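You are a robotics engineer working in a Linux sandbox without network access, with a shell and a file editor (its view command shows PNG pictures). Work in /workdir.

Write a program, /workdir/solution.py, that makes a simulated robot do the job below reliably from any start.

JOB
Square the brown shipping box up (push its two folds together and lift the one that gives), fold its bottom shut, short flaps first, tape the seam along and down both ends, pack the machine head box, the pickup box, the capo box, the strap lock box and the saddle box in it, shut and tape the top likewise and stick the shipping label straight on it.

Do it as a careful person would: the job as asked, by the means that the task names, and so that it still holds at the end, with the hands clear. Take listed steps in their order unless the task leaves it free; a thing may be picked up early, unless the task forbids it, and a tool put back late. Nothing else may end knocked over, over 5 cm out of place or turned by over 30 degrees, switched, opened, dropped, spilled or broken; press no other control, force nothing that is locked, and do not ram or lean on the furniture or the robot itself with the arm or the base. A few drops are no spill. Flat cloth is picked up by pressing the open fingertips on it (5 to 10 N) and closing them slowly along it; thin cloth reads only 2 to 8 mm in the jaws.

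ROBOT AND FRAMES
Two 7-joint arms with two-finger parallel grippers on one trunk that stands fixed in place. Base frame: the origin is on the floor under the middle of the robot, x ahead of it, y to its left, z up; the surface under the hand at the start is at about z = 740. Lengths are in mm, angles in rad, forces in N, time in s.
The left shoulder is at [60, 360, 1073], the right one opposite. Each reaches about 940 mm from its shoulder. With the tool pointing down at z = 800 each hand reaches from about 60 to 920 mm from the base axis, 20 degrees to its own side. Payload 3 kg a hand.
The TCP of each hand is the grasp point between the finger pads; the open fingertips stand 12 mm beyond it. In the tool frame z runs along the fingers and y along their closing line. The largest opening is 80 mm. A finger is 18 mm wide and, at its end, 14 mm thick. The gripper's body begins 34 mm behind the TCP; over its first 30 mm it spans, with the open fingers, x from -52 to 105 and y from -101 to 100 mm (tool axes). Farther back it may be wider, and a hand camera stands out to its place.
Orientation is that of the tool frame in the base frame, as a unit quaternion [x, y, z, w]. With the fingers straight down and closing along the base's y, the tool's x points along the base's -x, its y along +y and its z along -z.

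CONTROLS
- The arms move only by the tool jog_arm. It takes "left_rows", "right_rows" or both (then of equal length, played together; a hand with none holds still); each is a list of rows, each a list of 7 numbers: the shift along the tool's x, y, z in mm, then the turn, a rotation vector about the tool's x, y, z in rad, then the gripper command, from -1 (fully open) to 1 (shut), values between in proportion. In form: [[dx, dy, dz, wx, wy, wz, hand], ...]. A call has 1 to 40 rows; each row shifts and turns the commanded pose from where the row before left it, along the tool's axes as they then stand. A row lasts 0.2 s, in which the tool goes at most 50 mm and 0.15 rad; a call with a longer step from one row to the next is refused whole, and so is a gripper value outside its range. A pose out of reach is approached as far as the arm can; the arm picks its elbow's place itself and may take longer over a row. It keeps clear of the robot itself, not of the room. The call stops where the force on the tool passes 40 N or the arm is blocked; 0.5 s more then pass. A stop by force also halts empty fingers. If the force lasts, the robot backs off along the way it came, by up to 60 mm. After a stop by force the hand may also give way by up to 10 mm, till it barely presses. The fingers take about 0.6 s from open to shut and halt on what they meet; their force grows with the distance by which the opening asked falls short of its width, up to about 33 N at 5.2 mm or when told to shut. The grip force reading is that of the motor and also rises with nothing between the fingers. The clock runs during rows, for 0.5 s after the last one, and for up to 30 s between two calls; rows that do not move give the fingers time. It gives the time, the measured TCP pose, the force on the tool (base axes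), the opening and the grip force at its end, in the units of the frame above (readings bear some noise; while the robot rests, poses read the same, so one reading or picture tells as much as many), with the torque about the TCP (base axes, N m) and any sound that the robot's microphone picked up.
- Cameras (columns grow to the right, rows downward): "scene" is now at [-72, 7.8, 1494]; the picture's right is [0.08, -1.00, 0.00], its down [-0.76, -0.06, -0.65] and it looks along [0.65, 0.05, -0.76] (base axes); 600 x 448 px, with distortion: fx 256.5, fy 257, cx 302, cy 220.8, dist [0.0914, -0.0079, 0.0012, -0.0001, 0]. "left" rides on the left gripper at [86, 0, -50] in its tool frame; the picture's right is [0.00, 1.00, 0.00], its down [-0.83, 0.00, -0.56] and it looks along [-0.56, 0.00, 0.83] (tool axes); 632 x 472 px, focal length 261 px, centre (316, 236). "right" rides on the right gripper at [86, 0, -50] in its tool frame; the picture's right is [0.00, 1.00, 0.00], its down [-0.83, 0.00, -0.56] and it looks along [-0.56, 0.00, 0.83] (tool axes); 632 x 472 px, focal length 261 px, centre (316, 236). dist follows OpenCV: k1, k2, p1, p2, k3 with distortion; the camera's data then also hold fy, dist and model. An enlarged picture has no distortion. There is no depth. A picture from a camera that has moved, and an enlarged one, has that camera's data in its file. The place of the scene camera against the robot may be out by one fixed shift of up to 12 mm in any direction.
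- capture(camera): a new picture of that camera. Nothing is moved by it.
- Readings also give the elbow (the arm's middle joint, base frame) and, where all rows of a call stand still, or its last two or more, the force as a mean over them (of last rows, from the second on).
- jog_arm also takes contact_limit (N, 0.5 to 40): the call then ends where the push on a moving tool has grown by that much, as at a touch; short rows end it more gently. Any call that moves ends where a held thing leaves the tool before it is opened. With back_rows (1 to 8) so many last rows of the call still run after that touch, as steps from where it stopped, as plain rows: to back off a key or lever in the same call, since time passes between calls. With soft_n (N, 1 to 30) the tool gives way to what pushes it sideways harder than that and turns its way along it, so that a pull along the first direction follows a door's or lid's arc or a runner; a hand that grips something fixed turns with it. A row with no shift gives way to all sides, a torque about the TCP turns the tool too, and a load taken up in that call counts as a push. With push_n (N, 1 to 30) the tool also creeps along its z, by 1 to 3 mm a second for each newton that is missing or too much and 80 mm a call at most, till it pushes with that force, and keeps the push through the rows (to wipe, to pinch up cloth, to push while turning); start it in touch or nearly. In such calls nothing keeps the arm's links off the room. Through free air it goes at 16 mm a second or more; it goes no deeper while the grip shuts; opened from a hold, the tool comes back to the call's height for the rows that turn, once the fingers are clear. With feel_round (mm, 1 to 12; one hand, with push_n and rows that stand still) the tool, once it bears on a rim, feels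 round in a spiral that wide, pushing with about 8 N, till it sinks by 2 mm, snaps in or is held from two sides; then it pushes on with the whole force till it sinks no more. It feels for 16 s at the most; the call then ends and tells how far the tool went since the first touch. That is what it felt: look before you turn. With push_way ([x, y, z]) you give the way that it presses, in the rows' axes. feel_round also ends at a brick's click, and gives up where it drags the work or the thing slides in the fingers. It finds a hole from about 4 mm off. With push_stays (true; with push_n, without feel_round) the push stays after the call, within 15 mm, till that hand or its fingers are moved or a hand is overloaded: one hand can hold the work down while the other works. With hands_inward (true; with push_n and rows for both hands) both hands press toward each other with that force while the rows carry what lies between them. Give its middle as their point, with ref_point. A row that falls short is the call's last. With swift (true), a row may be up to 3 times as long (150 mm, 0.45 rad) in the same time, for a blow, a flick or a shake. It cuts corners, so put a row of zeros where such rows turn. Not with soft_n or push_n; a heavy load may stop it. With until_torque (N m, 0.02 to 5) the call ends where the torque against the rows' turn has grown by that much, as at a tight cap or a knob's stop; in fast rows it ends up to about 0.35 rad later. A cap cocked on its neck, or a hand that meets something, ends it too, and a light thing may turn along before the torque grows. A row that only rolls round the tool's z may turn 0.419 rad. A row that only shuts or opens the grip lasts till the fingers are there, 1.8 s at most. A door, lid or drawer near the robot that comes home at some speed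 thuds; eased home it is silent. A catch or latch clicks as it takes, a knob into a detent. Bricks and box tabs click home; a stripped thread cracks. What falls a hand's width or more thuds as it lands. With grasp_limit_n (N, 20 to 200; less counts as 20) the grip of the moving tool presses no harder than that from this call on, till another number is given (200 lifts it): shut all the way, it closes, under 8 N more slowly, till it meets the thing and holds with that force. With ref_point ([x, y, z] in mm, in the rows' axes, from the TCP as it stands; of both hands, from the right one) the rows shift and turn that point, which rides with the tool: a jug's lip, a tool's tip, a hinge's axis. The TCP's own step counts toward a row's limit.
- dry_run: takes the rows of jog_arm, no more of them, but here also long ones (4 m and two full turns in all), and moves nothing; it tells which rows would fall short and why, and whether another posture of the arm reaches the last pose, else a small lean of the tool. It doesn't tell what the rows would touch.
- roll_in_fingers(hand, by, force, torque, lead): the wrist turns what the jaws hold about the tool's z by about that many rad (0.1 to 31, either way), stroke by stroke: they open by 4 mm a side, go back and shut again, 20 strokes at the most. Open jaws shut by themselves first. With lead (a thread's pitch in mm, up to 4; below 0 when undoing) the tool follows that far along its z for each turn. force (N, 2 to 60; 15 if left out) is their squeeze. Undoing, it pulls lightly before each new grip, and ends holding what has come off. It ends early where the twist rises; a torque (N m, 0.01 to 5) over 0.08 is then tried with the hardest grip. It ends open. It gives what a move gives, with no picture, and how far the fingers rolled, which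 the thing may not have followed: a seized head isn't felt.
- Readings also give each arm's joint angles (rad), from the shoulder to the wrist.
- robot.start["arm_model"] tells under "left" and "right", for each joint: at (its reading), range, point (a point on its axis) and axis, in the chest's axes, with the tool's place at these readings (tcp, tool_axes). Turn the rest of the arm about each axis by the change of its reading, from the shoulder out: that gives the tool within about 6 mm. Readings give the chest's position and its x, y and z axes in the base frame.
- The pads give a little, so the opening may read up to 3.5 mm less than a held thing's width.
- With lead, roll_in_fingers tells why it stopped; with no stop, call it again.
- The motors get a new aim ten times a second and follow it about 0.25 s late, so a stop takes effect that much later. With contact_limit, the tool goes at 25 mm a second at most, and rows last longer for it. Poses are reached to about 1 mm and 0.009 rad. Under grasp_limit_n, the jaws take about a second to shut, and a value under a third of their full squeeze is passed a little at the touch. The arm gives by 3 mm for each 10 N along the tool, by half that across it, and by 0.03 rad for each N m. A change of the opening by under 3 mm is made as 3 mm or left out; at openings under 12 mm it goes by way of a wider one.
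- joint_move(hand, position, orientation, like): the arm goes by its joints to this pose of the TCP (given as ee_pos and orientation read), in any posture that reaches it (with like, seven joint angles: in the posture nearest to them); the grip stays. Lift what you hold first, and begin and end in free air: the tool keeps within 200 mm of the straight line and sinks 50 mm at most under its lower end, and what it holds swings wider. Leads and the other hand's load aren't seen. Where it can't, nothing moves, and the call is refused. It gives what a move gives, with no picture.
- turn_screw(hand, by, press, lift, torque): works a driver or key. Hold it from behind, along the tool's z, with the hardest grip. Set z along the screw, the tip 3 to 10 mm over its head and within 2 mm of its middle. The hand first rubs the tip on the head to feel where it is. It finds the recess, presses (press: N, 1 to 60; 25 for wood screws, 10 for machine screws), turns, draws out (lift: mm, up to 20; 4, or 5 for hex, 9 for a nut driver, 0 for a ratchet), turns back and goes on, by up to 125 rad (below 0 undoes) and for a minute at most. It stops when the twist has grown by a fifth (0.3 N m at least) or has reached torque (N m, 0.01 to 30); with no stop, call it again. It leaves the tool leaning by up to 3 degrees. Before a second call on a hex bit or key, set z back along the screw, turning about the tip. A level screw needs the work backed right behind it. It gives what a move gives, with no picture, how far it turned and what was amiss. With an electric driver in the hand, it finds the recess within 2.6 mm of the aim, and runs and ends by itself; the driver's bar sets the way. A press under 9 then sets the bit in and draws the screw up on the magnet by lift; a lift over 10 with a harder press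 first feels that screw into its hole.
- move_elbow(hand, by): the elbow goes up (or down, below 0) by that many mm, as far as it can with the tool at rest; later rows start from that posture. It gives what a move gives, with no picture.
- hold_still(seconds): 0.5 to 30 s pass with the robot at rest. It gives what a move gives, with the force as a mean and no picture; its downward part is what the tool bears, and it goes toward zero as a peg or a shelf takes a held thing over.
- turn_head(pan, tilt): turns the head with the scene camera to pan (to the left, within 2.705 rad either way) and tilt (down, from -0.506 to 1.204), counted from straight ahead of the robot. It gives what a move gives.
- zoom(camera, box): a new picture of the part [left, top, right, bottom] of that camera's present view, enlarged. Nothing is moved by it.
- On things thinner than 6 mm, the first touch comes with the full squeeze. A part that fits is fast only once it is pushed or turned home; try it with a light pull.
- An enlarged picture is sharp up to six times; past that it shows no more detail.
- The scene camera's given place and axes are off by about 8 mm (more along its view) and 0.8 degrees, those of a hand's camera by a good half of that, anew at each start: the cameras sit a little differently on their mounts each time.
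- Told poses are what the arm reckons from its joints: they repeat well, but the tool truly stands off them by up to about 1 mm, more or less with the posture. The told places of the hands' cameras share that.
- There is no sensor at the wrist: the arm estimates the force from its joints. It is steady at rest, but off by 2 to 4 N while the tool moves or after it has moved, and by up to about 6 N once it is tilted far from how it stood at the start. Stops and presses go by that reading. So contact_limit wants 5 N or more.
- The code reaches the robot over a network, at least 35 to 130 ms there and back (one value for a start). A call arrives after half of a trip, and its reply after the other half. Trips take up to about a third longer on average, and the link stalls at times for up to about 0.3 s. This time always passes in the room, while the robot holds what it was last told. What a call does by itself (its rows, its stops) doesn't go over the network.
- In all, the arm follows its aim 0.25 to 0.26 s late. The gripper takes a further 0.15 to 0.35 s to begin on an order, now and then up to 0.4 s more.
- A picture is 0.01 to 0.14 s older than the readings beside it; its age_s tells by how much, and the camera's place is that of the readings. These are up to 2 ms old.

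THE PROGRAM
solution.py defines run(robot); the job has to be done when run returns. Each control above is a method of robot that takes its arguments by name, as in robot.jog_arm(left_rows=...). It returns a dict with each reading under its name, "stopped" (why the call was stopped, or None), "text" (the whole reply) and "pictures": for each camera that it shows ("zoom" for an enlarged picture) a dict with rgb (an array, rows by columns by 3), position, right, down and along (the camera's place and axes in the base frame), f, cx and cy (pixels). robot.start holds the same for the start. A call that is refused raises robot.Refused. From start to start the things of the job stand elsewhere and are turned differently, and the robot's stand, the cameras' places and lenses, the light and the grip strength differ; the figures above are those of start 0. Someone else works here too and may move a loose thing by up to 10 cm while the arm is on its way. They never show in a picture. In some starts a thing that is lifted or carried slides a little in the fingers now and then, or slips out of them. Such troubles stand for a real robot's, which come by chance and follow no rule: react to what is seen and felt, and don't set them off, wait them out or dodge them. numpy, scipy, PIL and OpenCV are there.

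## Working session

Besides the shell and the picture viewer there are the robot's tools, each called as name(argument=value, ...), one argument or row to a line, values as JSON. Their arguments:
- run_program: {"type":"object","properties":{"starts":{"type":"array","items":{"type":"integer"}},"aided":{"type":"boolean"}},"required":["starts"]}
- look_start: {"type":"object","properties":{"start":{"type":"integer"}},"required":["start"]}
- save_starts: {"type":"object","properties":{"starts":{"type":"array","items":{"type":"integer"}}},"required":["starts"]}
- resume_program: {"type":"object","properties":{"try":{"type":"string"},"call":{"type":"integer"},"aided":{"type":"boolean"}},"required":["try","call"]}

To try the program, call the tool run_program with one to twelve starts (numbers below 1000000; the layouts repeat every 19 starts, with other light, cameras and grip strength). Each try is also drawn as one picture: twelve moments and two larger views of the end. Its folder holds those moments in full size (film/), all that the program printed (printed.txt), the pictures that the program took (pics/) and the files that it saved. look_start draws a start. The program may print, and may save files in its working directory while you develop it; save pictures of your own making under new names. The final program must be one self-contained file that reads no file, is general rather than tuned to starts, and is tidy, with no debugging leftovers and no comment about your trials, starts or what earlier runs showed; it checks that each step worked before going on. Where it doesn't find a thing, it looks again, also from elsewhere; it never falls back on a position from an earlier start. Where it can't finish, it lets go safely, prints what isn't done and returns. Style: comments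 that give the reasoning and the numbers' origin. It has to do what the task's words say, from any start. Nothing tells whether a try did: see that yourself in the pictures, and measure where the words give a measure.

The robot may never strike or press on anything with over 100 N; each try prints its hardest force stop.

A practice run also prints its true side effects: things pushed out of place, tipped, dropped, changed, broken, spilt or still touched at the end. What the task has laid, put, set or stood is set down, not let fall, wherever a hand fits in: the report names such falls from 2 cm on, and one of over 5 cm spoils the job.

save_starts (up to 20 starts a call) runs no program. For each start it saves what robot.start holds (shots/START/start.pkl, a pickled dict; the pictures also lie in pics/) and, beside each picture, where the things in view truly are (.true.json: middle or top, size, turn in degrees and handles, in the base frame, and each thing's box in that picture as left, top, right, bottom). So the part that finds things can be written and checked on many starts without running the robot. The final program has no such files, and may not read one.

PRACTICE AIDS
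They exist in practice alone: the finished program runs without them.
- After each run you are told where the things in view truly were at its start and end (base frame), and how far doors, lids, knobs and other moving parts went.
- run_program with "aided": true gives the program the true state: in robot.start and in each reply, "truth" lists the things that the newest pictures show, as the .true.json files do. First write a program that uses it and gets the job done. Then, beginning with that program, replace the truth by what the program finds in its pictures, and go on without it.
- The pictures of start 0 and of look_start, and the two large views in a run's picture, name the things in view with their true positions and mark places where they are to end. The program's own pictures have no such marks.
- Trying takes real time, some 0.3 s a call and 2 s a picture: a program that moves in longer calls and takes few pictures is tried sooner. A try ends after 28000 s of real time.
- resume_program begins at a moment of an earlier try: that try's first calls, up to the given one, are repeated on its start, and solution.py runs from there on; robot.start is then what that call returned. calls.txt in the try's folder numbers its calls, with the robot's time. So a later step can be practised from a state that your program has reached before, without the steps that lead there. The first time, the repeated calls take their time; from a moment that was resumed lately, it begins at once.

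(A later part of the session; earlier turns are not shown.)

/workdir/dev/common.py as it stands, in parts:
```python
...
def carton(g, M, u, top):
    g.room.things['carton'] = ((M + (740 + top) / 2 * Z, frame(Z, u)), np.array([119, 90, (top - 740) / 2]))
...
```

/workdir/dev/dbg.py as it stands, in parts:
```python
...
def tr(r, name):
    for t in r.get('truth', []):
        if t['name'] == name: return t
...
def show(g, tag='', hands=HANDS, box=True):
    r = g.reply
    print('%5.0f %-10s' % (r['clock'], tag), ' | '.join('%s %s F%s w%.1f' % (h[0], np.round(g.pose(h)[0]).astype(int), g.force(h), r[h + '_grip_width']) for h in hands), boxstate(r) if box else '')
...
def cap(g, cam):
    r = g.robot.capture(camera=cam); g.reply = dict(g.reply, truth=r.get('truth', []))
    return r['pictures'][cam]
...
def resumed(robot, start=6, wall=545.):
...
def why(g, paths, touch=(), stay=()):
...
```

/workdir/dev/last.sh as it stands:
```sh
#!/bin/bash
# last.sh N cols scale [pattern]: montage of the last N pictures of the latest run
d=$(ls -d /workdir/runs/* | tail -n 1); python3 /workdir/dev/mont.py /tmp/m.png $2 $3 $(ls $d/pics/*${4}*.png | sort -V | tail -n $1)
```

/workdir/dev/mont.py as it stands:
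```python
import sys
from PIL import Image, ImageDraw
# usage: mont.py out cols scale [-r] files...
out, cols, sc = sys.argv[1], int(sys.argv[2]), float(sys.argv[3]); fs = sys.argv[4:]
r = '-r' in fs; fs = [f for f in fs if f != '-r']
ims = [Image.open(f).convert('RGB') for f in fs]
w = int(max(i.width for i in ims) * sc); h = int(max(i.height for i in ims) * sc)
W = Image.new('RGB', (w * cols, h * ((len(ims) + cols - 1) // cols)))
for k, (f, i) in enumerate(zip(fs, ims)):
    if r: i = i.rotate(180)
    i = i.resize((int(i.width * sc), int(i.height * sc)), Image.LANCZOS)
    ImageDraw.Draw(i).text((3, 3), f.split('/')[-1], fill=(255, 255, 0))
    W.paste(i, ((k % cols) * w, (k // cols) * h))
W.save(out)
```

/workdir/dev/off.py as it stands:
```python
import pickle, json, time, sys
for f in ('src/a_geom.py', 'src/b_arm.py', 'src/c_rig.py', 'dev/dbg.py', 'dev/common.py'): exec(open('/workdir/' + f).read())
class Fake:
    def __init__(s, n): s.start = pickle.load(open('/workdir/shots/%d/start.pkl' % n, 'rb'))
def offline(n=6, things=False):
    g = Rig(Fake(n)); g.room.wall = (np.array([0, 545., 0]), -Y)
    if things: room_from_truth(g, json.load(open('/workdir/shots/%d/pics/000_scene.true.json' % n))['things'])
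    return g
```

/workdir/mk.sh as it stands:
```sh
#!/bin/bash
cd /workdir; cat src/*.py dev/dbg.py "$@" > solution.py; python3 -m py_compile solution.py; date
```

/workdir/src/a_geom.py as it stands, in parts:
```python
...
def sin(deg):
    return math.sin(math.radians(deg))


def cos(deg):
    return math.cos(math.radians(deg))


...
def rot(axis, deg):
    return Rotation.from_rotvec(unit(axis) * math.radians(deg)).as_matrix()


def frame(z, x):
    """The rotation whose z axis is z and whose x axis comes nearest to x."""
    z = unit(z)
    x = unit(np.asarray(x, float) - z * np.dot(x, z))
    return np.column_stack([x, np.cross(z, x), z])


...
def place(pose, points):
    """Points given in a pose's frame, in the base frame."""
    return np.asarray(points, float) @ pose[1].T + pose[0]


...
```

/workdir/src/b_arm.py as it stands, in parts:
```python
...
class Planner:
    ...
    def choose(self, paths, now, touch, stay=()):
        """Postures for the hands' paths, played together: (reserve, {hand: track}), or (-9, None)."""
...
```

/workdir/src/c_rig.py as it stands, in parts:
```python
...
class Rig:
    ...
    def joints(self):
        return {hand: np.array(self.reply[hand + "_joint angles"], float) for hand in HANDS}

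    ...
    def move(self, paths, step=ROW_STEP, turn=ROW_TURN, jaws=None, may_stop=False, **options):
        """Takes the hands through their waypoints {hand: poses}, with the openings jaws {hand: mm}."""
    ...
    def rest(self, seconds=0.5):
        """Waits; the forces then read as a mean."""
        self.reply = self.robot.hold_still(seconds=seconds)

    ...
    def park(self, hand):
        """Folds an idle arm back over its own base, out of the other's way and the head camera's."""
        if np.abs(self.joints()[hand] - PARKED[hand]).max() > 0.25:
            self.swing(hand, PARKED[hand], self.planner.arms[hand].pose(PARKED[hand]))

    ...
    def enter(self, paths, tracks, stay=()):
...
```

```bash
cd /workdir; dev/last.sh 2 2 1; ls runs/042_start6/pics; cat dev/x_sq.py dev/e4.py dev/e8.py
```

```text
298_scene.json
298_scene.png
314_scene.json
314_scene.png
315_zoom.json
315_zoom.png
316_scene.json
316_scene.png
def setup(robot, wall=545.):
    g = Rig(Spy(robot)); g.room.wall = (np.array([0, wall, 0]), -Y)
    room_from_truth(g, robot.start['truth']); return g
def square_paths(A, u):
    """A: left fold hinge; u: from left to right"""
    e = lambda a: cos(a) * u + sin(a) * Z
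    RL = frame(-e(96), -u)
    EL = A - 3.6*Z + 3.4 * Z
    def left(d): return tool_at(EL + d * u, RL, [-9, 0, 12])
    def right(th, d):
        mu = float(np.interp(th, [40, 90], [10, 40])); nr = e(mu)
        RR = frame(-e(90 + mu), nr)
        # the left wall is kept off by the block of the left hand
        keep = 0
        for bx, bz in ((-52, -45), (-52, -82), (-45, -105), (-45, -160)):
            b = place(left(0), [bx, 0, bz]) - A
            keep = max(keep, b @ u - min(b @ Z, 172 * sin(th)) * cos(th) / sin(th) + 3.6 / sin(th)) if th > 30 and (bz > -50 or th > 90) else keep
        keep = max(keep, 3.6 * sin(th - 6) - 0.5)
        C = A + (keep + 230) * u + 172 * e(th)
        return tool_at(C + 3.6 * max(sin(mu), cos(th - 90 - mu)) * nr - d * u, RR, [-9, 0, 5])
    return left, right
def square(g, A, u, top=98):
    left, right = square_paths(A, u)
    press = [(2, -6), (2, -2), (2, 0), (2, 2), (2, 4), (3, 4), (4, 4), (5, 4), (6, 4), (6, 6), (6, 8), (6, 9), (6, 9)]
    press += [(t, np.interp(t, [6, 20, 45], [9, 3, 1.5])) for t in list(range(8, 20, 2)) + list(range(20, top + 1, 3))]
    back = [(t, np.interp(t, [35, 45, top], [-8, 0, 1])) for t in range(top - 5, 34, -5)]
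    L = [shifted(left(-6), 90 * Z), shifted(left(-6), 8 * Z)] + [left(d) for t, d in press] + [left(0) for _ in back]
    R = [shifted(right(2, -6), 90 * Z), shifted(right(2, -6), 8 * Z)] + [right(t, d) for t, d in press + back]
    L += [shifted(L[-1], 120 * Z)]; R += [shifted(R[-1], 60 * Z + 20 * u)]
    g.ready({'left': L, 'right': R})
    n = 2 + len(press)
    g.move({'left': L[:n], 'right': R[:n]}, jaws={'left': 40, 'right': 10}); show(g, 'squared')
    g.move({'left': L[n:], 'right': R[n:]}); show(g, 'released')
def run(robot):
    g = setup(robot); cap(g, 'scene')
    square(g, np.array([535, 286, 743.6]), -Y, top=101)
    cap(g, 'scene'); f = tr(g.reply, 'brown shipping box back bottom flap'); th = tr(g.reply, 'brown shipping box left wall')['now']
    H = np.array(f['pivot'], float); print(H, th)
    g.room.things['carton'] = ((np.array([535, H[1] + 60, 790]), np.eye(3)), np.array([137, 180, 50]))
    p0 = 20
    def at(Hh, a, back=0):   # a: pitch of the flap
        R = rot(Y, a) @ frame(X, -Y)
        return Hh - (66 + back) * R[:, 2], R
    H2 = np.array([590, -30, 740 + 86 + 101 + 0.5])
    grasp = at(H - 12 * Z, p0)
    path = [shifted(grasp, -50 * X + 60 * Z), shifted(grasp, -50 * X), grasp]
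    hb = H[2] - 740
    for a in (20, 30, 45, 60, 75, 90):
        h = 187 * sin(a) + hb * cos(a) + 10
        Hh = H + (H2 - H) * (a - 20) / 70; Hh[2] = 740 + h
        path.append(at(Hh, a))
    path.append(at(H2, 90))
    g.ready({'right': path}, touch=['carton'])
    g.move({'right': path[1:3]}, jaws={'right': 60}); g.grip({'right': 0}); cap(g, 'scene'); show(g, 'gripped')
    for p in path[3:-1]: g.move({'right': [p]}, step=20, turn=0.08); show(g, 'turned', ['right'])
    g.move({'right': path[-1:]}, step=5); cap(g, 'scene'); show(g, 'stood')
    for t in g.reply['truth']:
        if 'brown' in t['name'] and 'pivot' in t and 'top' not in t['name']: print(t['name'], t['pivot'], t['axis'])
    g.room.things['carton'] = ((np.array([510, 10, 877]), np.eye(3)), np.array([90, 180, 137]))
    # left short flap, when square: hinge along x at
    Hs = H2 + np.array([-1.8 - 86, 115, -3.6])
    def push(a, r, lam, out=0):
        d = cos(a) * Z - sin(a) * Y; n = cos(a) * Y + sin(a) * Z
        R = frame(-sin(lam) * Y - cos(lam) * Z, Z)
        edge = 9 if R[:, 0] @ n < 0 else -9
        return tool_at(Hs + r * d + (3.6 + out) * n, R, [edge, 0, 12])
    pre = [push(0, 45, 70, 170), push(0, 45, 70, 0)]
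    fold = {a: push(a, min(45, 32 / max(sin(a), .01)), 70) for a in range(0, 106, 5)}
    g.ready({'left': pre + list(fold.values())}, touch=['carton'])
    g.move({'left': pre[1:]}, step=10, jaws={'left': 60}); show(g, 'at flap')
    a0 = 0
    for a1 in (20, 45, 70, 90, 105):
        g.move({'left': [fold[a] for a in range(a0, a1 + 1, 5)]}); g.rest(); show(g, 'fold %d' % a1)
        if a1 in (45, 90): cap(g, 'scene')
        if a1 in (45, 90, 105):
            g.move({'left': [fold[a] for a in range(a1, 9, -5)]}); g.rest(); show(g, 'back'); a0 = 10
        else: a0 = a1
    g.move({'left': pre[:1]}); g.rest(5); cap(g, 'scene'); cap(g, 'left'); show(g, 'away')
def run(robot):
    g = resumed(robot); cap(g, 'scene'); g.jaws['right'] = 0
    g.grip({'right': 50}); g.move({'right': [shifted(g.aim['right'], 70 * Z)]}); cap(g, 'scene'); show(g, 'released')
    fl = tr(g.reply, 'brown shipping box left bottom flap'); fr = tr(g.reply, 'brown shipping box right bottom flap'); th = tr(g.reply, 'brown shipping box left wall')['now']
    PL, PR = np.array(fl['pivot']), np.array(fr['pivot']); M0 = (PL + PR) / 2; M0[2] = 0; u0 = unit((PR - PL) * [1, 1, 0]); print(M0, u0, th)
    g.room.things['carton'] = ((M0 + 877 * Z, np.eye(3)), np.array([90, 190, 137]))
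    M1 = np.array([535, 60, 0.]); u1 = -Y
    def both(M, u, th, z):
        w = rot(Z, th) @ u   # from A to D
        n = np.cross(w, Z)   # inward normal of the left wall
        return {'left': (M - 115 * u - 1.8 * n + z * Z, frame(-Z, -w)), 'right': (M + 115 * u + 1.8 * n + z * Z, frame(-Z, w))}
    zg = 740 + 270 - 22
    seq = [both(M0, u0, th, zg + 70), both(M0, u0, th, zg), both(M0, u0, th, zg + 6), both(M1, u1, th, zg + 6)] + [both(M1, u1, t, zg + 6) for t in (60, 90, 120, 145, 120, 90)] + [both(M1, u1, 90, zg), both(M1, u1, 90, zg + 70)]
    P = lambda a, b: {h: [s[h] for s in seq[a:b]] for h in HANDS}
    g.ready(P(0, 99), touch=['carton'])
    g.move(P(1, 2), jaws={'left': 60, 'right': 60}); g.grip({'left': 0, 'right': 0}); cap(g, 'scene'); show(g, 'gripped')
    for k in range(2, 11):
        g.move(P(k, k + 1), step=20, turn=0.1); g.rest(); show(g, 'k%d' % k); print('      T', np.round(100 * np.array(g.reply['left_torque'])), np.round(100 * np.array(g.reply['right_torque'])))
    g.grip({'left': 60, 'right': 60}); show(g, 'let go'); g.move(P(11, 12)); g.rest(3); cap(g, 'scene'); show(g, 'up')
```

```bash
cd /workdir; cat dev/e10.py dev/e12.py dev/e18.py dev/e19.py; ls dev
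```

```text
def run(robot):
    g = resumed(robot); cap(g, 'scene')
    a, b = (np.array(tr(g.reply, 'brown shipping box %s bottom flap' % k)['pivot']) for k in ('front', 'back')); print(a, b)
    M = (a + b) / 2 * [1, 1, 0]; v = Y; u = X
    g.room.things['carton'] = ((M + 850 * Z, np.eye(3)), np.array([119, 90, 110]))
    def push(o, half, zh, a, r, lam, out=0, cam=1, side=0):
        d = cos(a) * Z - sin(a) * o; n = cos(a) * o + sin(a) * Z
        R = frame(-sin(lam) * o - cos(lam) * Z, cam * (Z * sin(lam) - o * cos(lam)))
        edge = 9 if R[:, 0] @ n < 0 else -9
        return tool_at(M + half * o + zh * Z + r * d + (3.6 + out) * n + side * u, R, [edge, 0, 12])
    hold = lambda h, s=-8: tool_at(M - s * v + (927.1 + h) * Z, frame(-sin(20) * v - cos(20) * Z, -v), [-9, 0, 12])
    def A(a, back=0):
        o = -v; d = cos(a) * Z - sin(a) * o; n = cos(a) * o + sin(a) * Z
        R = frame(cos(15) * u - sin(15) * d, -d)
        return M + 86 * o + 927 * Z + 55 * d + 1.8 * n - 102 * u - back * R[:, 2], R
    v = unit((b - a) * [1, 1, 0]); u = np.cross(v, Z)
    L = [hold(150, -5), hold(60, -5), hold(0, -5)] + [hold(0, -5)] * 5
    R = [A(0, 50)] * 3 + [A(a) for a in (0, 20, 40, 58)] + [A(50, 50)]
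    g.ready({'left': L, 'right': R}, touch=['carton'])
    g.move({'left': L[1:2], 'right': R[1:2]}, jaws={'left': 80, 'right': 40}); show(g, 'over')
    for h in (0, -3): g.move({'left': [hold(h, -5)]}, step=10); g.rest(); show(g, 'hold %d' % h, ['left'])
    g.move({'right': [A(0)]}, step=15); g.grip({'right': 0}); cap(g, 'scene'); show(g, 'gripped')
    for a in (20, 40, 58): g.move({'right': [A(a - 10), A(a)]}, step=10, turn=0.06); g.rest(); show(g, 'A %d' % a); print(100 * np.array(g.reply['right_torque']))
    cap(g, 'scene')
    g.move({'right': [A(45), A(35)]}); g.grip({'right': 25}); g.move({'right': [A(35, 50)]}); g.rest(); show(g, 'A back')
    g.move({'left': [hold(150, -5)]}, step=20); g.rest(3); cap(g, 'scene'); show(g, 'H up')
    a, b = (np.array(tr(g.reply, 'brown shipping box %s bottom flap' % k)['pivot']) for k in ('front', 'back')); print(a, b)
    M = (a + b) / 2 * [1, 1, 0]
    P = lambda seq: {h: [s[h] for s in seq] for h in HANDS}
    B = lambda a, out=0: {h: push(o, 86, 927, a, np.interp(a, [0, 90], [62, 50]), 35, out, -1) for h, o in (('left', v), ('right', -v))}
    g.ready(P([B(0, 30)] + [B(a) for a in range(0, 91, 10)]), touch=['carton'])
    g.move(P([B(0, 5)]), jaws={'left': 0, 'right': 0})
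    for a in range(5, 96, 5):
        g.move(P([B(a)]), step=5)
        if a in (10, 20, 30, 45, 60, 75, 90, 95): g.rest(); show(g, 'long %d' % a)
    cap(g, 'scene')
    g.move(P([B(a) for a in range(90, 19, -5)] + [B(20, 40)])); g.rest(); cap(g, 'scene'); show(g, 'back')
def run(robot):
    g = resumed(robot); M, u, v = boxpose(g)
    R0 = g.pose('right'); hinge = M - 86 * v + 927 * Z
    def A(a, back=0):
        T = rot(u, -(a - 58)); p, R = hinge + T @ (R0[0] - hinge), T @ R0[1]
        return p - back * R[:, 2], R
    g.move({'left': [shifted(g.aim['left'], 130 * Z)]}, step=25)
    def B(vv, h): return (M + 35 * u + (vv - 40) * v + (927 + h + 12) * Z, frame(-Z, -u))
    arc = [B(86 + 3.6 * cos(a) - 72 * sin(a), 72 * cos(a) + 3.6 * sin(a)) for a in (0, 10, 20, 30, 43)]
    path = [B(98, 110), B(98, 72)] + arc + [B(40, 4)]
    carton(g, M, u, 950)
    g.ready({'left': path}, touch=['carton'])
    g.move({'left': path[1:2]}, step=20)
    for p in arc: g.move({'left': [p]}, step=6); g.rest(); show(g, 'B')
    g.move({'left': [B(40, 30)]}, step=6); g.rest(); show(g, 'B 30')
    g.grip({'right': 12}); g.move({'right': [A(58, 50)]}, step=15); g.rest(); show(g, 'A free')
    for h in (10, 3.6, 0, -3): g.move({'left': [B(40, h)]}, step=6); g.rest(); show(g, 'hold %d' % h, ['left'])
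    M, u, v = boxpose(g, 932)
    H = np.array([456, -237, 769.]); ax = rot(Z, 2) @ X
    grasp = (H + 45 * ax - 4 * Z, frame(-Z, -ax))
    path = [shifted(grasp, 80 * Z), grasp, shifted(grasp, 250 * Z)]
    g.grip({'right': 50})
    g.ready({'right': path}, touch=['red tape gun'])
    g.move({'right': path[1:2]}); g.grip({'right': 0}); g.move({'right': path[2:]}, step=25); show(g, 'gun', box=False)
    boxpose(g)
def run(robot):
    g = resumed(robot); del g.room.things['red tape gun']; M, u, v = boxpose(g, 932)
    RO = set_grip(g, -47, 765, 19)
    E = M + 118.6 * u + 930.6 * Z
    wall = lambda d, out, beta=20: gunpose(E + (12 + out) * u - d * Z, u, beta)
    corner = lambda a, out, beta=20: gunpose(E + (12 + out) * (cos(a) * u + sin(a) * Z), u, beta)
    top = lambda s, out, beta=20: gunpose(E - s * u + (12 + out) * Z, u, beta)
    def st(tag, pic=False):
        g.rest(); r = g.reply; x = ''
        if pic:
            cap(g, 'scene'); t = tr(g.reply, 'brown shipping box right wall'); k = tr(g.reply, 'red tape gun')
            x = '%s gun %s' % (t and t['centre'], k and local(g.pose('right'), k['centre']))
        print('%-10s L%s R%s w%.1f T%s roller %s' % (tag, g.force('left'), g.force('right') + [0, 1.2, 3.6], g.opening('right'), np.round(np.array(r['right_torque']) * 100), place(g.pose('right'), RO) - E), x)
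    st('start', True)
    for d in (45, 30, 15, 5): g.move({'right': [wall(d, -7)]}, step=5); st('up %d' % d, d in (30, 5))
    for a, o in ((20, -3), (45, 2), (70, 4), (90, 4)): g.move({'right': [corner(a, o, 20 - a / 6)]}, step=5); st('corner %d' % a, a == 90)
    for s, o, b in ((8, 2, 0), (15, -2, -5), (30, -4, -10), (45, -4, -10)): g.move({'right': [top(s, o, b)]}, step=5); st('top %d' % s, s > 20)
    sc = cap(g, 'scene'); zoom_at(g, 'scene', sc, E, 45)
def run(robot):
    g = resumed(robot); del g.room.things['red tape gun']; M, u, v = boxpose(g, 932)
    RO = set_grip(g, -50.5, 765, 19)
    E = M - 118.6 * u + 930.6 * Z
    wall = lambda d, out, beta=-50: gunpose(E - (12 + out) * u - d * Z, u, beta)
    corner = lambda a, out, beta=-50: gunpose(E + (12 + out) * (-sin(a) * u + cos(a) * Z), u, beta)
    top = lambda s, out, beta: gunpose(E + s * u + (12 + out) * Z, u, beta)
    sc = cap(g, 'scene')
    def st(tag, pic=False):
        g.rest(); r = g.reply; x = ''
        if pic:
            cap(g, 'scene'); k = tr(g.reply, 'red tape gun')
            x = '%s gun %s' % (boxstate(g.reply), k and local(g.pose('right'), k['centre']))
        print('%-10s L%s R%s w%.1f T%s roller %s' % (tag, g.force('left'), g.force('right') + [0, 1.2, 3.6], g.opening('right'), np.round(np.array(r['right_torque']) * 100), place(g.pose('right'), RO) - E), x)
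    g.park('left')
    g.move({'right': [top(110, -3, -20)]}, step=10); st('top')
    g.move({'right': [top(15, -4, -35)]}, step=10); st('top', True)
    hold = lambda s, h, lean=10: tool_at(M + s * u + (930.6 + h) * Z, frame(-sin(lean) * u - cos(lean) * Z, u), [9, 0, 12])
    path = [hold(60, 40), hold(60, -6)]
    g.ready({'left': path}, touch=['carton']); g.move({'left': path[1:]}, step=8); st('held')
    g.move({'right': [top(4, -4, -40), corner(20, 0, -42), corner(45, 2, -45), corner(70, 1, -48), wall(8, -2)]}, step=4); st('corner')
    g.move({'right': [wall(15, -7)]}, step=4); st('wall')
    g.move({'right': [wall(35, -7)]}, step=4); st('wall')
    g.move({'right': [wall(55, -7)]}, step=4); st('wall', True)
    def tip(beta, out):
        B = E - 55 * Z + 25 * Z - out * u
        p, R = gunpose(np.zeros(3), u, beta); G = compose((p, R), inverse(GRIP['pose']))
        return p + B - place(G, [-10.5, 25.5, 0]), R
    for b, o in ((-42, -3), (-35, -3), (-25, -3)): g.move({'right': [tip(b, o)]}, step=4, turn=0.04); st('tip %d' % b)
    g.move({'right': [tip(-25, 15)]}, step=4); st('off')
    g.move({'right': [tip(-25, 50)]}, step=6); st('off')
    g.move({'right': [shifted(g.aim['right'], -150 * Y + 60 * Z)]}, step=15); st('aside')
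    zoom_at(g, 'scene', sc, E, 45)
base.py
common.py
dbg.py
e1.py
e10.py
e11.py
e12.py
e13.py
e14.py
e15.py
e16.py
e17.py
e18.py
e19.py
e2.py
e20.py
e3.py
e4.py
e5.py
e6.py
e7.py
e8.py
e9.py
kin.py
last.sh
mont.py
off.py
ortho.py
pics.py
sq.py
t1.py
x_sq.py
```

View /tmp/m.png

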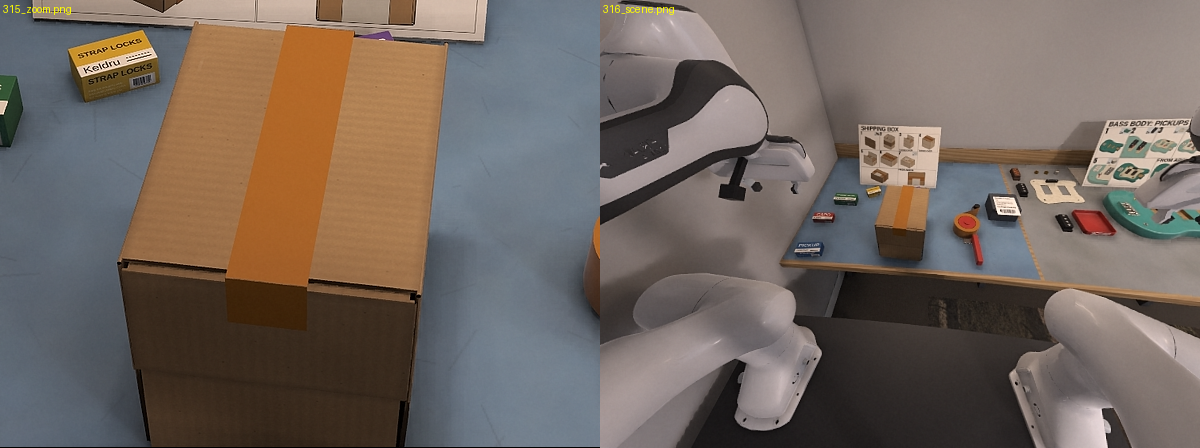

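```bash
cd /workdir; tail -12 runs/042_start6/printed.txt | cut -c1-300; cat > dev/e21.py <<'EOF'
def run(robot):
    g = resumed(robot); cap(g, 'scene')
    for t in g.reply['truth']: print({k: t[k] for k in t if k not in ('box',)})
    M = np.array([525, 60.5, 0]); u = rot(Z, -3.4) @ X; v = np.cross(Z, u); carton(g, M, u, 932)
    for sense in (1, -1):
        def clamp(side, roll, gap, z, pitch, C=M):
            o = side * v; T = rot(v, sense * roll); pt = pitch * cos(roll) * abs(cos(roll))
            R = T @ frame(-cos(pt) * o - sin(pt) * Z, -Z)
            return C + z * Z + (89.6 + gap + 12 * cos(pt) + 9 * abs(sin(pt))) * o + 12 * sin(pt) * (T @ Z), R
        P = lambda seq: {'left': [clamp(1, *s) for s in seq], 'right': [clamp(-1, *s) for s in seq]}
        seq = [(0, 30, 930, 20), (0, 15, 855, 20), (0, -3, 855, 20), (0, -3, 930, 20)] + [(a, -3, 930, 20) for a in range(15, 181, 15)] + [(180, -3, 815.6, 20), (180, 15, 815.6, 20), (180, 30, 950, 20)]
        spare, tracks = g.planner.choose(P(seq), g.joints(), ['carton']); print(sense, spare)
        if tracks is not None: break
        why(g, P(seq), ['carton'])
    g.enter(P(seq), tracks)
    g.move(P(seq[1:2]), jaws={'left': 80, 'right': 80}); g.move(P(seq[2:3]), step=4); g.rest(); show(g, 'clamped')
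    g.move(P(seq[3:4]), step=15); cap(g, 'scene'); show(g, 'up')
    g.move(P(seq[4:10])); g.rest(); cap(g, 'scene'); show(g, '90')
    g.move(P(seq[10:16])); g.rest(); cap(g, 'scene'); show(g, '180'); print(tr(g.reply, 'brown shipping box'))
    g.move(P(seq[16:17]), step=10); g.rest(); show(g, 'down')
    g.move(P(seq[17:]), step=10); cap(g, 'scene'); show(g, 'free')
    for t in g.reply['truth']:
        if 'shipping box' in t['name']: print({k: t[k] for k in t if k not in ('box',)})
EOF
./mk.sh dev/common.py dev/e21.py
```

```text
  File "solution.py", line 623, in run
    M, u, v = boxpose(g, 932)
              ~~~~~~~^^^^^^^^
  File "solution.py", line 590, in boxpose
    a, b = (np.array(tr(g.reply, 'brown shipping box %s bottom flap' % k)['pivot']) for k in ('front', 'back'))
    ^^^^
  File "solution.py", line 590, in <genexpr>
    a, b = (np.array(tr(g.reply, 'brown shipping box %s bottom flap' % k)['pivot']) for k in ('front', 'back'))
                     ~~~~~~~~~~~~~~~~~~~~~~~~~~~~~~~~~~~~~~~~~~~~~~~~~~~~^^^^^^^^^
TypeError: 'NoneType' object is not subscriptable
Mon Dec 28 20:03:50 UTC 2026
```

resume_program(
  try="042_start6",
  call=260,
  aided=true,
)

```text
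start 6: the program crashed; ended at 385 s after 1 calls; force stops 0; side effects: none; picture: runs/043_start6/film.png
truly, at the start (base frame, mm): brown shipping box middle [535.0, 171.0, 742.0], turned -90.0 degrees; machine head box middle [726.0, 376.0, 759.0], turned -90.0 degrees; brown shipping box inside top [490.0, 171.0, 829.0], turned -90.0 degrees; pickup box middle [411.0, 440.0, 758.0], turned -83.0 degrees; capo box middle [594.0, 447.0, 754.0], turned -87.0 degrees; strap lock box middle [798.0, 248.0, 755.0], turned -62.0 degrees; saddle box middle [821.0, 36.0, 752.0], turned -68.0 degrees; shipping label middle [680.0, -380.0, 815.0], turned -90.0 degrees; brown shipping box back wall middle [535.0, -1.0, 752.0], turned to 178.0 degrees (shut 90.0, open 0.0); red tape gun middle [548.0, -216.0, 769.0], turned 2.0 degrees; brown shipping box back bottom flap middle [441.0, -1.0, 752.0], turned to 0.0 degrees (shut 90.0, open 0.0); brown shipping box back top flap middle [629.0, -1.0, 752.0], turned to 0.0 degrees (shut 90.0, open 0.0); brown shipping box left bottom flap middle [445.0, 200.0, 749.0], turned to 0.0 degrees (shut 90.0, open 0.0); brown shipping box front bottom flap middle [441.0, 171.0, 742.0], turned to 0.0 degrees (shut 90.0, open 0.0); brown shipping box left wall middle [535.0, 200.0, 749.0], turned to 2.0 degrees (shut 90.0, open 0.0); brown shipping box front top flap middle [629.0, 171.0, 742.0], turned to 0.0 degrees (shut 90.0, open 0.0)
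truly, at the end (base frame, mm): brown shipping box middle [519.0, -27.0, 877.0], turned -3.0 degrees; machine head box middle [726.0, 376.0, 759.0], turned -90.0 degrees; brown shipping box inside top [525.0, 61.0, 922.0], turned -3.0 degrees; pickup box middle [411.0, 440.0, 758.0], turned -83.0 degrees; capo box middle [594.0, 447.0, 754.0], turned -87.0 degrees; strap lock box middle [798.0, 248.0, 755.0], turned -62.0 degrees; saddle box middle [821.0, 36.0, 752.0], turned -68.0 degrees; shipping label middle [680.0, -380.0, 815.0], turned -90.0 degrees; brown shipping box left bottom flap middle [452.0, 65.0, 924.0], turned to 89.9 degrees (shut 90.0, open 0.0); brown shipping box back bottom flap middle [527.0, 105.0, 928.0], turned to 90.2 degrees (shut 90.0, open 0.0); brown shipping box left wall middle [408.0, 68.0, 877.0], turned to 89.9 degrees (shut 90.0, open 0.0)
truly, parts that move: brown shipping box back wall turns from 90 (shut) to 0 (open) degrees: 178 at the start, 178 to 178 on the way, 178 at the end; brown shipping box back bottom flap turns from 90 (shut) to 0 (open) degrees: 0 at the start, 0 to 90.2 on the way, 90.2 at the end; brown shipping box back top flap turns from 90 (shut) to 0 (open) degrees: 0 at the start, 0 to 0 on the way, 0 at the end; brown shipping box left bottom flap turns from 90 (shut) to 0 (open) degrees: 0 at the start, 0 to 89.9 on the way, 89.9 at the end; brown shipping box front bottom flap turns from 90 (shut) to 0 (open) degrees: 0 at the start, 0 to 90.2 on the way, 90.2 at the end; brown shipping box left wall turns from 90 (shut) to 0 (open) degrees: 2 at the start, 2 to 89.9 on the way, 89.9 at the end; brown shipping box front top flap turns from 90 (shut) to 0 (open) degrees: 0 at the start, 0 to 0 on the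 way, 0 at the end; brown shipping box right bottom flap turns from 90 (shut) to 0 (open) degrees: 90 at the start, 89.9 to 90 on the way, 89.9 at the end
.0]}
{'name': 'shipping label', 'centre': [680.0, -380.0, 815.0], 'size': [92.0, 114.0, 0.0], 'yaw': -90.0, 'tilt': 0, 'foot_top_z': [814.0, 816.0]}
{'name': 'brown shipping box left bottom flap', 'centre': [452.0, 65.0, 924.0], 'handles': [[488.0, 91.0, 924.0]], 'moves': 'turns', 'axis': [0.06, 1.0, 0.0], 'pivot': [408.0, 68.0, 924.0], 'now': 89.9, 'shut_open': [90.0, 0.0]}
{'name': 'brown shipping box back bottom flap', 'centre': [527.0, 105.0, 928.0], 'handles': [[562.0, 68.0, 928.0]], 'moves': 'turns', 'axis': [1.0, -0.06, 0.0], 'pivot': [530.0, 149.0, 928.0], 'now': 90.2, 'shut_open': [90.0, 0.0]}
{'name': 'brown shipping box left wall', 'centre': [408.0, 68.0, 877.0], 'moves': 'turns', 'axis': [0.0, 0.0, 1.0], 'pivot': [415.0, 154.0, 877.0], 'now': 89.9, 'shut_open': [90.0, 0.0]}
1 -9
   why left reserve 2.5 (joint 4 margin 0.64 at wp 13) clearance 48 at wp 2, nearest top 33 [ 0.2  0.3 -0.2  2.3  1.4  1.4 -2.6]
   why left reserve 2.5 (joint 4 margin 0.64 at wp 13) clearance 48 at wp 2, nearest top 33 [ 0.3  0.3 -0.4  2.3  1.4  1.4 -2.6]
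   why right reserve 2.5 (joint 3 margin 0.43 at wp 16) clearance -1 at wp 1, nearest red tape gun -16 [-1.6 -0.7  1.8  2.4  2.   1.7 -2.4]
   why right reserve 2.5 (joint 4 margin 0.61 at wp 13) clearance -1 at wp 1, nearest red tape gun -16 [ 1.5  0.7 -1.3  2.4  2.   1.7 -2.4]
   why mutual 217 at wp 16
-1 -9
   why left reserve -9.5 (joint 7 margin -1.02 at wp 16) clearance -4 at wp 17, nearest top -4 [-1.8 -1.6  1.6  2.4  2.5  2.6 -2.2]
   why left reserve -9.5 (joint 7 margin -1.02 at wp 16) clearance -4 at wp 17, nearest top -4 [ 1.3  1.6 -1.5  2.4  2.5  2.6 -2.2]
   why right reserve -4.5 (joint 7 margin -0.42 at wp 17) clearance -63 at wp 16, nearest red tape gun -63 [ 2.  -1.3 -1.8  2.5  0.1  0.1 -1.7]
   why right reserve -5.2 (joint 7 margin -0.51 at wp 17) clearance -60 at wp 16, nearest red tape gun -60 [-1.1  1.2  1.4  2.5  0.4  0.1 -2. ]
   why mutual 154 at wp 3
Traceback (most recent call last):
  File "solution.py", line 627, in run
    g.enter(P(seq), tracks)
    ~~~~~~~^^^^^^^^^^^^^^^^
  File "solution.py", line 474, in enter
    if (self.planner.mutual(tracks["left"][:1], now["right"][None])
                            ~~~~~~^^^^^^^^
TypeError: 'NoneType' object is not subscriptable
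```

```bash
cd /workdir; python3 - <<'EOF'
s=open('dev/e21.py').read()
s=s.replace("    for t in g.reply['truth']: print({k: t[k] for k in t if k not in ('box',)})\n","    del g.room.things['red tape gun']; G = (np.array([548, -216, 769.]), rot(Z, 2))\n    g.room.things['roll'] = ((place(G, [50, 0, 0]), G[1]), np.array([95, 63, 29.])); g.room.things['handle'] = ((place(G, [-88, -17.5, 0]), G[1]), np.array([66, 12, 15.]))\n")
s=s.replace("855","880").replace("815.6","790.6")
open('dev/e21.py','w').write(s)
EOF
./mk.sh dev/common.py dev/e21.py
```

```text
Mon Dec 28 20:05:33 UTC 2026
```

resume_program(
  try="042_start6",
  call=260,
  aided=true,
)

```text
start 6: the program crashed; ended at 385 s after 1 calls; force stops 0; side effects: none; picture: runs/044_start6/film.png
truly, at the start (base frame, mm): brown shipping box middle [535.0, 171.0, 742.0], turned -90.0 degrees; machine head box middle [726.0, 376.0, 759.0], turned -90.0 degrees; brown shipping box inside top [490.0, 171.0, 829.0], turned -90.0 degrees; pickup box middle [411.0, 440.0, 758.0], turned -83.0 degrees; capo box middle [594.0, 447.0, 754.0], turned -87.0 degrees; strap lock box middle [798.0, 248.0, 755.0], turned -62.0 degrees; saddle box middle [821.0, 36.0, 752.0], turned -68.0 degrees; shipping label middle [680.0, -380.0, 815.0], turned -90.0 degrees; brown shipping box back wall middle [535.0, -1.0, 752.0], turned to 178.0 degrees (shut 90.0, open 0.0); red tape gun middle [548.0, -216.0, 769.0], turned 2.0 degrees; brown shipping box back bottom flap middle [441.0, -1.0, 752.0], turned to 0.0 degrees (shut 90.0, open 0.0); brown shipping box back top flap middle [629.0, -1.0, 752.0], turned to 0.0 degrees (shut 90.0, open 0.0); brown shipping box left bottom flap middle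 [445.0, 200.0, 749.0], turned to 0.0 degrees (shut 90.0, open 0.0); brown shipping box front bottom flap middle [441.0, 171.0, 742.0], turned to 0.0 degrees (shut 90.0, open 0.0); brown shipping box left wall middle [535.0, 200.0, 749.0], turned to 2.0 degrees (shut 90.0, open 0.0); brown shipping box front top flap middle [629.0, 171.0, 742.0], turned to 0.0 degrees (shut 90.0, open 0.0)
truly, at the end (base frame, mm): brown shipping box middle [519.0, -27.0, 877.0], turned -3.0 degrees; machine head box middle [726.0, 376.0, 759.0], turned -90.0 degrees; brown shipping box inside top [525.0, 61.0, 922.0], turned -3.0 degrees; pickup box middle [411.0, 440.0, 758.0], turned -83.0 degrees; capo box middle [594.0, 447.0, 754.0], turned -87.0 degrees; strap lock box middle [798.0, 248.0, 755.0], turned -62.0 degrees; saddle box middle [821.0, 36.0, 752.0], turned -68.0 degrees; shipping label middle [680.0, -380.0, 815.0], turned -90.0 degrees; brown shipping box left bottom flap middle [452.0, 65.0, 924.0], turned to 89.9 degrees (shut 90.0, open 0.0); brown shipping box back bottom flap middle [527.0, 105.0, 928.0], turned to 90.2 degrees (shut 90.0, open 0.0); brown shipping box left wall middle [408.0, 68.0, 877.0], turned to 89.9 degrees (shut 90.0, open 0.0); brown shipping box back wall middle [530.0, 149.0, 877.0], turned to 90.1 degrees (shut 90.0, open 0.0)
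truly, parts that move: brown shipping box back wall turns from 90 (shut) to 0 (open) degrees: 178 at the start, 90.1 to 178 on the way, 90.1 at the end; brown shipping box back bottom flap turns from 90 (shut) to 0 (open) degrees: 0 at the start, 0 to 90.2 on the way, 90.2 at the end; brown shipping box back top flap turns from 90 (shut) to 0 (open) degrees: 0 at the start, 0 to 0 on the way, 0 at the end; brown shipping box left bottom flap turns from 90 (shut) to 0 (open) degrees: 0 at the start, 0 to 89.9 on the way, 89.9 at the end; brown shipping box front bottom flap turns from 90 (shut) to 0 (open) degrees: 0 at the start, 0 to 0 on the way, 0 at the end; brown shipping box left wall turns from 90 (shut) to 0 (open) degrees: 2 at the start, 2 to 89.9 on the way, 89.9 at the end; brown shipping box front top flap turns from 90 (shut) to 0 (open) degrees: 0 at the start, 0 to 0 on the way, 0 at the end
1 -9
   why left reserve 2.5 (joint 4 margin 0.64 at wp 13) clearance 33 at wp 17, nearest top 18 [ 0.3  0.3 -0.4  2.3  1.4  1.4 -2.6]
   why left reserve 2.5 (joint 4 margin 0.64 at wp 13) clearance 33 at wp 17, nearest top 18 [ 0.2  0.3 -0.2  2.3  1.4  1.4 -2.6]
   why right reserve -0.8 (joint 2 margin 0.02 at wp 8) clearance -4 at wp 17, nearest roll -10 [ 2.  -1.4 -1.9  2.5 -0.5  0.2 -1.2]
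   why right reserve -0.7 (joint 2 margin 0.03 at wp 8) clearance -4 at wp 17, nearest roll -10 [-1.1  1.4  1.3  2.5 -0.5  0.1 -1.3]
   why mutual 217 at wp 15
-1 -9
   why left reserve -9.9 (joint 7 margin -1.07 at wp 16) clearance -23 at wp 17, nearest pickup box -23 [-1.8 -1.6  1.6  2.4  2.5  2.6 -2.2]
   why left reserve -9.9 (joint 7 margin -1.07 at wp 16) clearance -22 at wp 17, nearest pickup box -22 [ 1.3  1.6 -1.5  2.4  2.5  2.6 -2.2]
   why right reserve -4.6 (joint 7 margin -0.44 at wp 17) clearance -38 at wp 16, nearest handle -38 [-1.1  1.3  1.3  2.5 -0.1  0.1 -1.5]
   why right reserve -4.7 (joint 2 margin -0.44 at wp 11) clearance -38 at wp 16, nearest handle -38 [ 2.  -1.4 -1.8  2.5 -0.3  0.1 -1.4]
   why mutual 154 at wp 3
Traceback (most recent call last):
  File "solution.py", line 628, in run
    g.enter(P(seq), tracks)
    ~~~~~~~^^^^^^^^^^^^^^^^
  File "solution.py", line 474, in enter
    if (self.planner.mutual(tracks["left"][:1], now["right"][None])
                            ~~~~~~^^^^^^^^
TypeError: 'NoneType' object is not subscriptable
```

```bash
cd /workdir; cat > dev/e21.py <<'EOF'
def plan(g):
    del g.room.things['red tape gun']; G = (np.array([548, -216, 769.]), rot(Z, 2))
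    g.room.things['roll'] = ((place(G, [50, 0, 0]), G[1]), np.array([95, 63, 29.])); g.room.things['handle'] = ((place(G, [-88, -17.5, 0]), G[1]), np.array([66, 12, 15.]))
    M = np.array([525, 60.5, 0]); u = rot(Z, -3.4) @ X; v = np.cross(Z, u); carton(g, M, u, 932)
    def clamp(side, roll, gap, z, pitch, dy=0):
        o = side * v; T = rot(v, roll); pt = pitch * cos(roll) * abs(cos(roll))
        R = T @ frame(-cos(pt) * o - sin(pt) * Z, -Z)
        return M + dy * Y + z * Z + (89.6 + gap + 12 * cos(pt) + 9 * abs(sin(pt))) * o + 12 * sin(pt) * (T @ Z), R
    P = lambda seq: {'left': [clamp(1, *s) for s in seq], 'right': [clamp(-1, *s) for s in seq]}
    seq = [(0, 30, 930, 20), (0, 15, 870, 20), (0, -3, 870, 20), (0, -3, 940, 20)] + [(a, -3, 940, 20, a / 4) for a in range(15, 181, 15)] + [(180, -3, 800.6, 20, 45), (180, 15, 800.6, 20, 45), (180, 30, 950, 20, 45)]
    spare, tracks = g.planner.choose(P(seq), g.joints(), ['carton']); print(spare)
    if tracks is None: why(g, P(seq), ['carton'])
    return P, seq, tracks
def run(robot):
    g = resumed(robot); P, seq, tracks = plan(g)
    g.enter(P(seq), tracks)
    g.move(P(seq[1:2]), jaws={'left': 80, 'right': 80}); g.move(P(seq[2:3]), step=4); g.rest(); show(g, 'clamped')
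    g.move(P(seq[3:4]), step=15); cap(g, 'scene'); show(g, 'up')
    g.move(P(seq[4:10])); g.rest(); cap(g, 'scene'); show(g, '90')
    g.move(P(seq[10:16])); g.rest(); cap(g, 'scene'); show(g, '180'); print(tr(g.reply, 'brown shipping box'))
    g.move(P(seq[16:17]), step=10); g.rest(); show(g, 'down')
    g.move(P(seq[17:]), step=10); cap(g, 'scene'); show(g, 'free')
    g.park('left'); g.park('right'); cap(g, 'scene')
    for t in g.reply['truth']:
        if 'shipping box' in t['name']: print({k: t[k] for k in t if k not in ('box', 'shut_open', 'moves', 'handles')})
EOF
cat > /tmp/o.py <<'EOF'
exec(open('/workdir/dev/off.py').read()); exec(open('/workdir/dev/e21.py').read())
g = offline(6, True); plan(g)
EOF
python3 /tmp/o.py; ./mk.sh dev/common.py dev/e21.py
```

```text
-9
   why left reserve 2.6 (joint 4 margin 0.63 at wp 13) clearance 36 at wp 18, nearest wall 36 [ 1.2  0.8 -1.3  2.3  1.8  2.  -2.6]
   why left reserve 2.6 (joint 2 margin 0.58 at wp 1) clearance 36 at wp 18, nearest wall 36 [ 1.3  1.1 -1.4  2.3  1.9  2.2 -2.5]
   why right reserve 0.6 (joint 1 margin 0.19 at wp 16) clearance 5 at wp 1, nearest roll -10 [ 2.3 -0.5 -2.   2.4  1.4  0.7 -2.6]
   why right reserve 2.1 (joint 4 margin 0.65 at wp 0) clearance 5 at wp 1, nearest roll -10 [-0.9  0.6  1.2  2.4  1.4  0.6 -2.6]
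   why mutual 217 at wp 15
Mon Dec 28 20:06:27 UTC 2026
```

```bash
cd /workdir; sed -i 's/870, 20/878, 20/g; s/800\.6/792.6/g; s/(0, 15, 878/(0, 10, 878/' dev/e21.py; python3 /tmp/o.py; ./mk.sh dev/common.py dev/e21.py
```

```text
-9
   why left reserve 2.6 (joint 2 margin 0.45 at wp 1) clearance 35 at wp 17, nearest top 20 [-1.9 -1.3  1.7  2.3  2.1  2.3 -2.5]
   why left reserve 1.9 (joint 2 margin 0.35 at wp 1) clearance 35 at wp 17, nearest top 20 [ 1.3  1.4 -1.5  2.4  2.2  2.4 -2.4]
   why right reserve -0.6 (joint 2 margin 0.04 at wp 8) clearance 0 at wp 17, nearest roll 0 [-1.1  1.4  1.3  2.5 -0.4  0.1 -1.3]
   why right reserve -0.3 (joint 2 margin 0.09 at wp 12) clearance 0 at wp 17, nearest roll 0 [ 2.  -1.3 -1.8  2.5 -0.2  0.1 -1.5]
   why mutual 210 at wp 4
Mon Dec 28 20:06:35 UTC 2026
```

```bash
cd /workdir; python3 - <<'EOF'
s=open('dev/e21.py').read()
a=s.index("    seq = ["); b=s.index("    return P, seq")
s=s[:a]+"""    for z, p0, p1, dy in ((878, 20, 26, 70), (878, 15, 25, 90), (875, 15, 20, 90), (880, 20, 30, 70)):
        z1 = 740 + 930.6 - z
        seq = [(0, 30, 930, p0), (0, 10, z, p0), (0, -3, z, p0), (0, -3, 940, p0)] + [(a, -3, 940, p0 if a < 90 else p1, dy * a / 180) for a in range(15, 181, 15)] + [(180, -3, z1, p1, dy), (180, 12, z1, p1, dy), (180, 30, 950, p1, dy)]
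        spare, tracks = g.planner.choose(P(seq), g.joints(), ['carton']); print(z, p0, p1, dy, spare)
        if tracks is not None: break
"""+s[b:]
open('dev/e21.py','w').write(s)
EOF
python3 /tmp/o.py; ./mk.sh dev/common.py dev/e21.py
```

```text
878 20 26 70 -0.018090840965487076
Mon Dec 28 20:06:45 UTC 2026
```

resume_program(
  try="042_start6",
  call=260,
  aided=true,
)

```text
start 6: the program crashed; ended at 412 s after 16 calls; force stops 1, the hardest at 40 N; side effects: post carton is still touched; picture: runs/045_start6/film.png
truly, at the start (base frame, mm): brown shipping box middle [535.0, 171.0, 742.0], turned -90.0 degrees; machine head box middle [726.0, 376.0, 759.0], turned -90.0 degrees; brown shipping box inside top [490.0, 171.0, 829.0], turned -90.0 degrees; pickup box middle [411.0, 440.0, 758.0], turned -83.0 degrees; capo box middle [594.0, 447.0, 754.0], turned -87.0 degrees; strap lock box middle [798.0, 248.0, 755.0], turned -62.0 degrees; saddle box middle [821.0, 36.0, 752.0], turned -68.0 degrees; shipping label middle [680.0, -380.0, 815.0], turned -90.0 degrees; brown shipping box back wall middle [535.0, -1.0, 752.0], turned to 178.0 degrees (shut 90.0, open 0.0); red tape gun middle [548.0, -216.0, 769.0], turned 2.0 degrees; brown shipping box back bottom flap middle [441.0, -1.0, 752.0], turned to 0.0 degrees (shut 90.0, open 0.0); brown shipping box back top flap middle [629.0, -1.0, 752.0], turned to 0.0 degrees (shut 90.0, open 0.0); brown shipping box left bottom flap middle [445.0, 200.0, 749.0], turned to 0.0 degrees (shut 90.0, open 0.0); brown shipping box front bottom flap middle [441.0, 171.0, 742.0], turned to 0.0 degrees (shut 90.0, open 0.0); brown shipping box left wall middle [535.0, 200.0,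 749.0], turned to 2.0 degrees (shut 90.0, open 0.0); brown shipping box front top flap middle [629.0, 171.0, 742.0], turned to 0.0 degrees (shut 90.0, open 0.0)
truly, at the end (base frame, mm): brown shipping box middle [422.0, 49.0, 877.0], turned -4.0 degrees; machine head box middle [726.0, 376.0, 759.0], turned -90.0 degrees; brown shipping box inside top [429.0, 137.0, 922.0], turned -4.0 degrees; pickup box middle [411.0, 440.0, 758.0], turned -83.0 degrees; capo box middle [594.0, 447.0, 754.0], turned -87.0 degrees; strap lock box middle [798.0, 248.0, 755.0], turned -62.0 degrees; saddle box middle [821.0, 36.0, 752.0], turned -68.0 degrees; shipping label middle [680.0, -380.0, 815.0], turned -90.0 degrees; brown shipping box back wall middle [436.0, 225.0, 877.0], turned to 90.1 degrees (shut 90.0, open 0.0); brown shipping box right bottom flap middle [502.0, 132.0, 924.0], turned to 89.9 degrees (shut 90.0, open 0.0); brown shipping box right wall middle [546.0, 128.0, 877.0], turned to 89.9 degrees (shut 90.0, open 0.0); brown shipping box back bottom flap middle [432.0, 181.0, 928.0], turned to 90.2 degrees (shut 90.0, open 0.0); brown shipping box front bottom flap middle [426.0, 93.0, 928.0], turned to 90.2 degrees (shut 90.0, open 0.0); brown shipping box back top flap middle [436.0, 225.0, 783.0], turned to -0.1 degrees (shut 90.0, open 0.0); brown shipping box front top flap middle [422.0, 50.0, 783.0], turned to 0.7 degrees (shut 90.0, open 0.0); brown shipping box left bottom flap middle [356.0, 143.0, 924.0], turned to 89.9 degrees (shut 90.0, open 0.0)
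truly, parts that move: brown shipping box back wall turns from 90 (shut) to 0 (open) degrees: 178 at the start, 90.1 to 178 on the way, 90.1 at the end; brown shipping box back bottom flap turns from 90 (shut) to 0 (open) degrees: 0 at the start, 0 to 90.2 on the way, 90.2 at the end; brown shipping box back top flap turns from 90 (shut) to 0 (open) degrees: 0 at the start, -0.1 to 2.2 on the way, -0.1 at the end; brown shipping box left bottom flap turns from 90 (shut) to 0 (open) degrees: 0 at the start, 0 to 89.9 on the way, 89.9 at the end; brown shipping box front bottom flap turns from 90 (shut) to 0 (open) degrees: 0 at the start, 0 to 90.2 on the way, 90.2 at the end; brown shipping box left wall turns from 90 (shut) to 0 (open) degrees: 2 at the start, 2 to 89.9 on the way, 89.9 at the end; brown shipping box front top flap turns from 90 (shut) to 0 (open) degrees: 0 at the start, -1.6 to 1.1 on the way, 0.7 at the end; brown shipping box left top flap turns from 90 (shut) to 0 (open) degrees: -1 at the start, -1 to -0.7 on the way, -0.7 at the end
878 20 26 70 -0.018090839982566553
  400 clamped    l [531 165 882] F[0.  8.6 0.4] w79.2 | r [519 -43 882] F[-0.3 -8.2  1.4] w79.9 BOX [519.0, -27.0, 877.0] y-3.0 t90 bbf:90.2 fbf:90.2 lbf:89.9 lw:89.9
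  401 up         l [531 160 944] F[-0.7  2.7  0. ] w79.2 | r [519 -40 944] F[ 0.9 -1.7  1.1] w79.9 BOX [519.0, -27.0, 877.0] y-3.0 t90 bbf:90.2 fbf:90.2 lbf:89.9 lw:89.9
  406 90         l [531 196 940] F[1.4 8.7 1.5] w78.9 | r [519  -6 939] F[-0.7 -8.3  1.2] w79.9 BOX [493.0, 9.0, 877.0] y-3.0 t90 bbf:90.2 fbf:90.2 lbf:89.9 lw:89.9
  410 180        l [531 232 945] F[-0.6  1.7  0.6] w79.2 | r [519  30 945] F[-0.3 -1.6  1.6] w79.9 BOX [421.0, 52.0, 877.0] y-5.0 t90 bbf:90.2 fbf:90.2 lbf:89.9 lw:89.9
{'name': 'brown shipping box', 'centre': [421.0, 52.0, 877.0], 'size': [230.0, 101.0, 4.0], 'yaw': -5.0, 'tilt': 90, 'foot_top_z': [827.0, 928.0]}
   NOTE #16 jog_arm ['stopped in row 5 (right hand): the force on the tool passed its limit at 40 N (the readings are from after the stop); the commanded pose is now the measured one']
Traceback (most recent call last):
  File "solution.py", line 635, in run
    g.move(P(seq[16:17]), step=10); g.rest(); show(g, 'down')
    ~~~~~~^^^^^^^^^^^^^^^^^^^^^^^^
  File "solution.py", line 423, in move
    raise Failed(stopped)
<run_path>.Failed: stopped in row 5 (right hand): the force on the tool passed its limit at 40 N (the readings are from after the stop); the commanded pose is now the measured one
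```

```bash
cd /workdir; ls runs/045_start6/film runs/045_start6/pics; cat runs/045_start6/calls.txt | tail -18; python3 dev/mont.py /tmp/m.png 3 0.7 $(ls runs/045_start6/film/*.png | sort -V | sed -n 4,12p)
```

```text
runs/045_start6/film:
00_385s.png
01_385s.png
02_385s.png
03_385s.png
04_401s.png
05_401s.png
06_406s.png
07_406s.png
08_410s.png
09_410s.png
10_412s.png
11_412s.png

runs/045_start6/pics:
319_scene.json
319_scene.png
328_scene.json
328_scene.png
331_scene.json
331_scene.png
334_scene.json
334_scene.png
259 384.6 s zoom
260 384.7 s capture
261 388.6 s joint_move
262 391.1 s joint_move
263 393.5 s joint_move
264 395.6 s joint_move
265 397.1 s jog_arm
266 398.5 s jog_arm
267 399.6 s hold_still
268 401.3 s jog_arm
269 401.4 s capture
270 404.4 s jog_arm
271 405.5 s hold_still
272 405.5 s capture
273 408.9 s jog_arm
274 410.0 s hold_still
275 410.1 s capture
276 411.5 s jog_arm
```

```bash
cd /workdir; python3 dev/mont.py /tmp/m.png 2 1 runs/045_start6/pics/328_scene.png runs/045_start6/pics/331_scene.png
```

```text
(no output)
```

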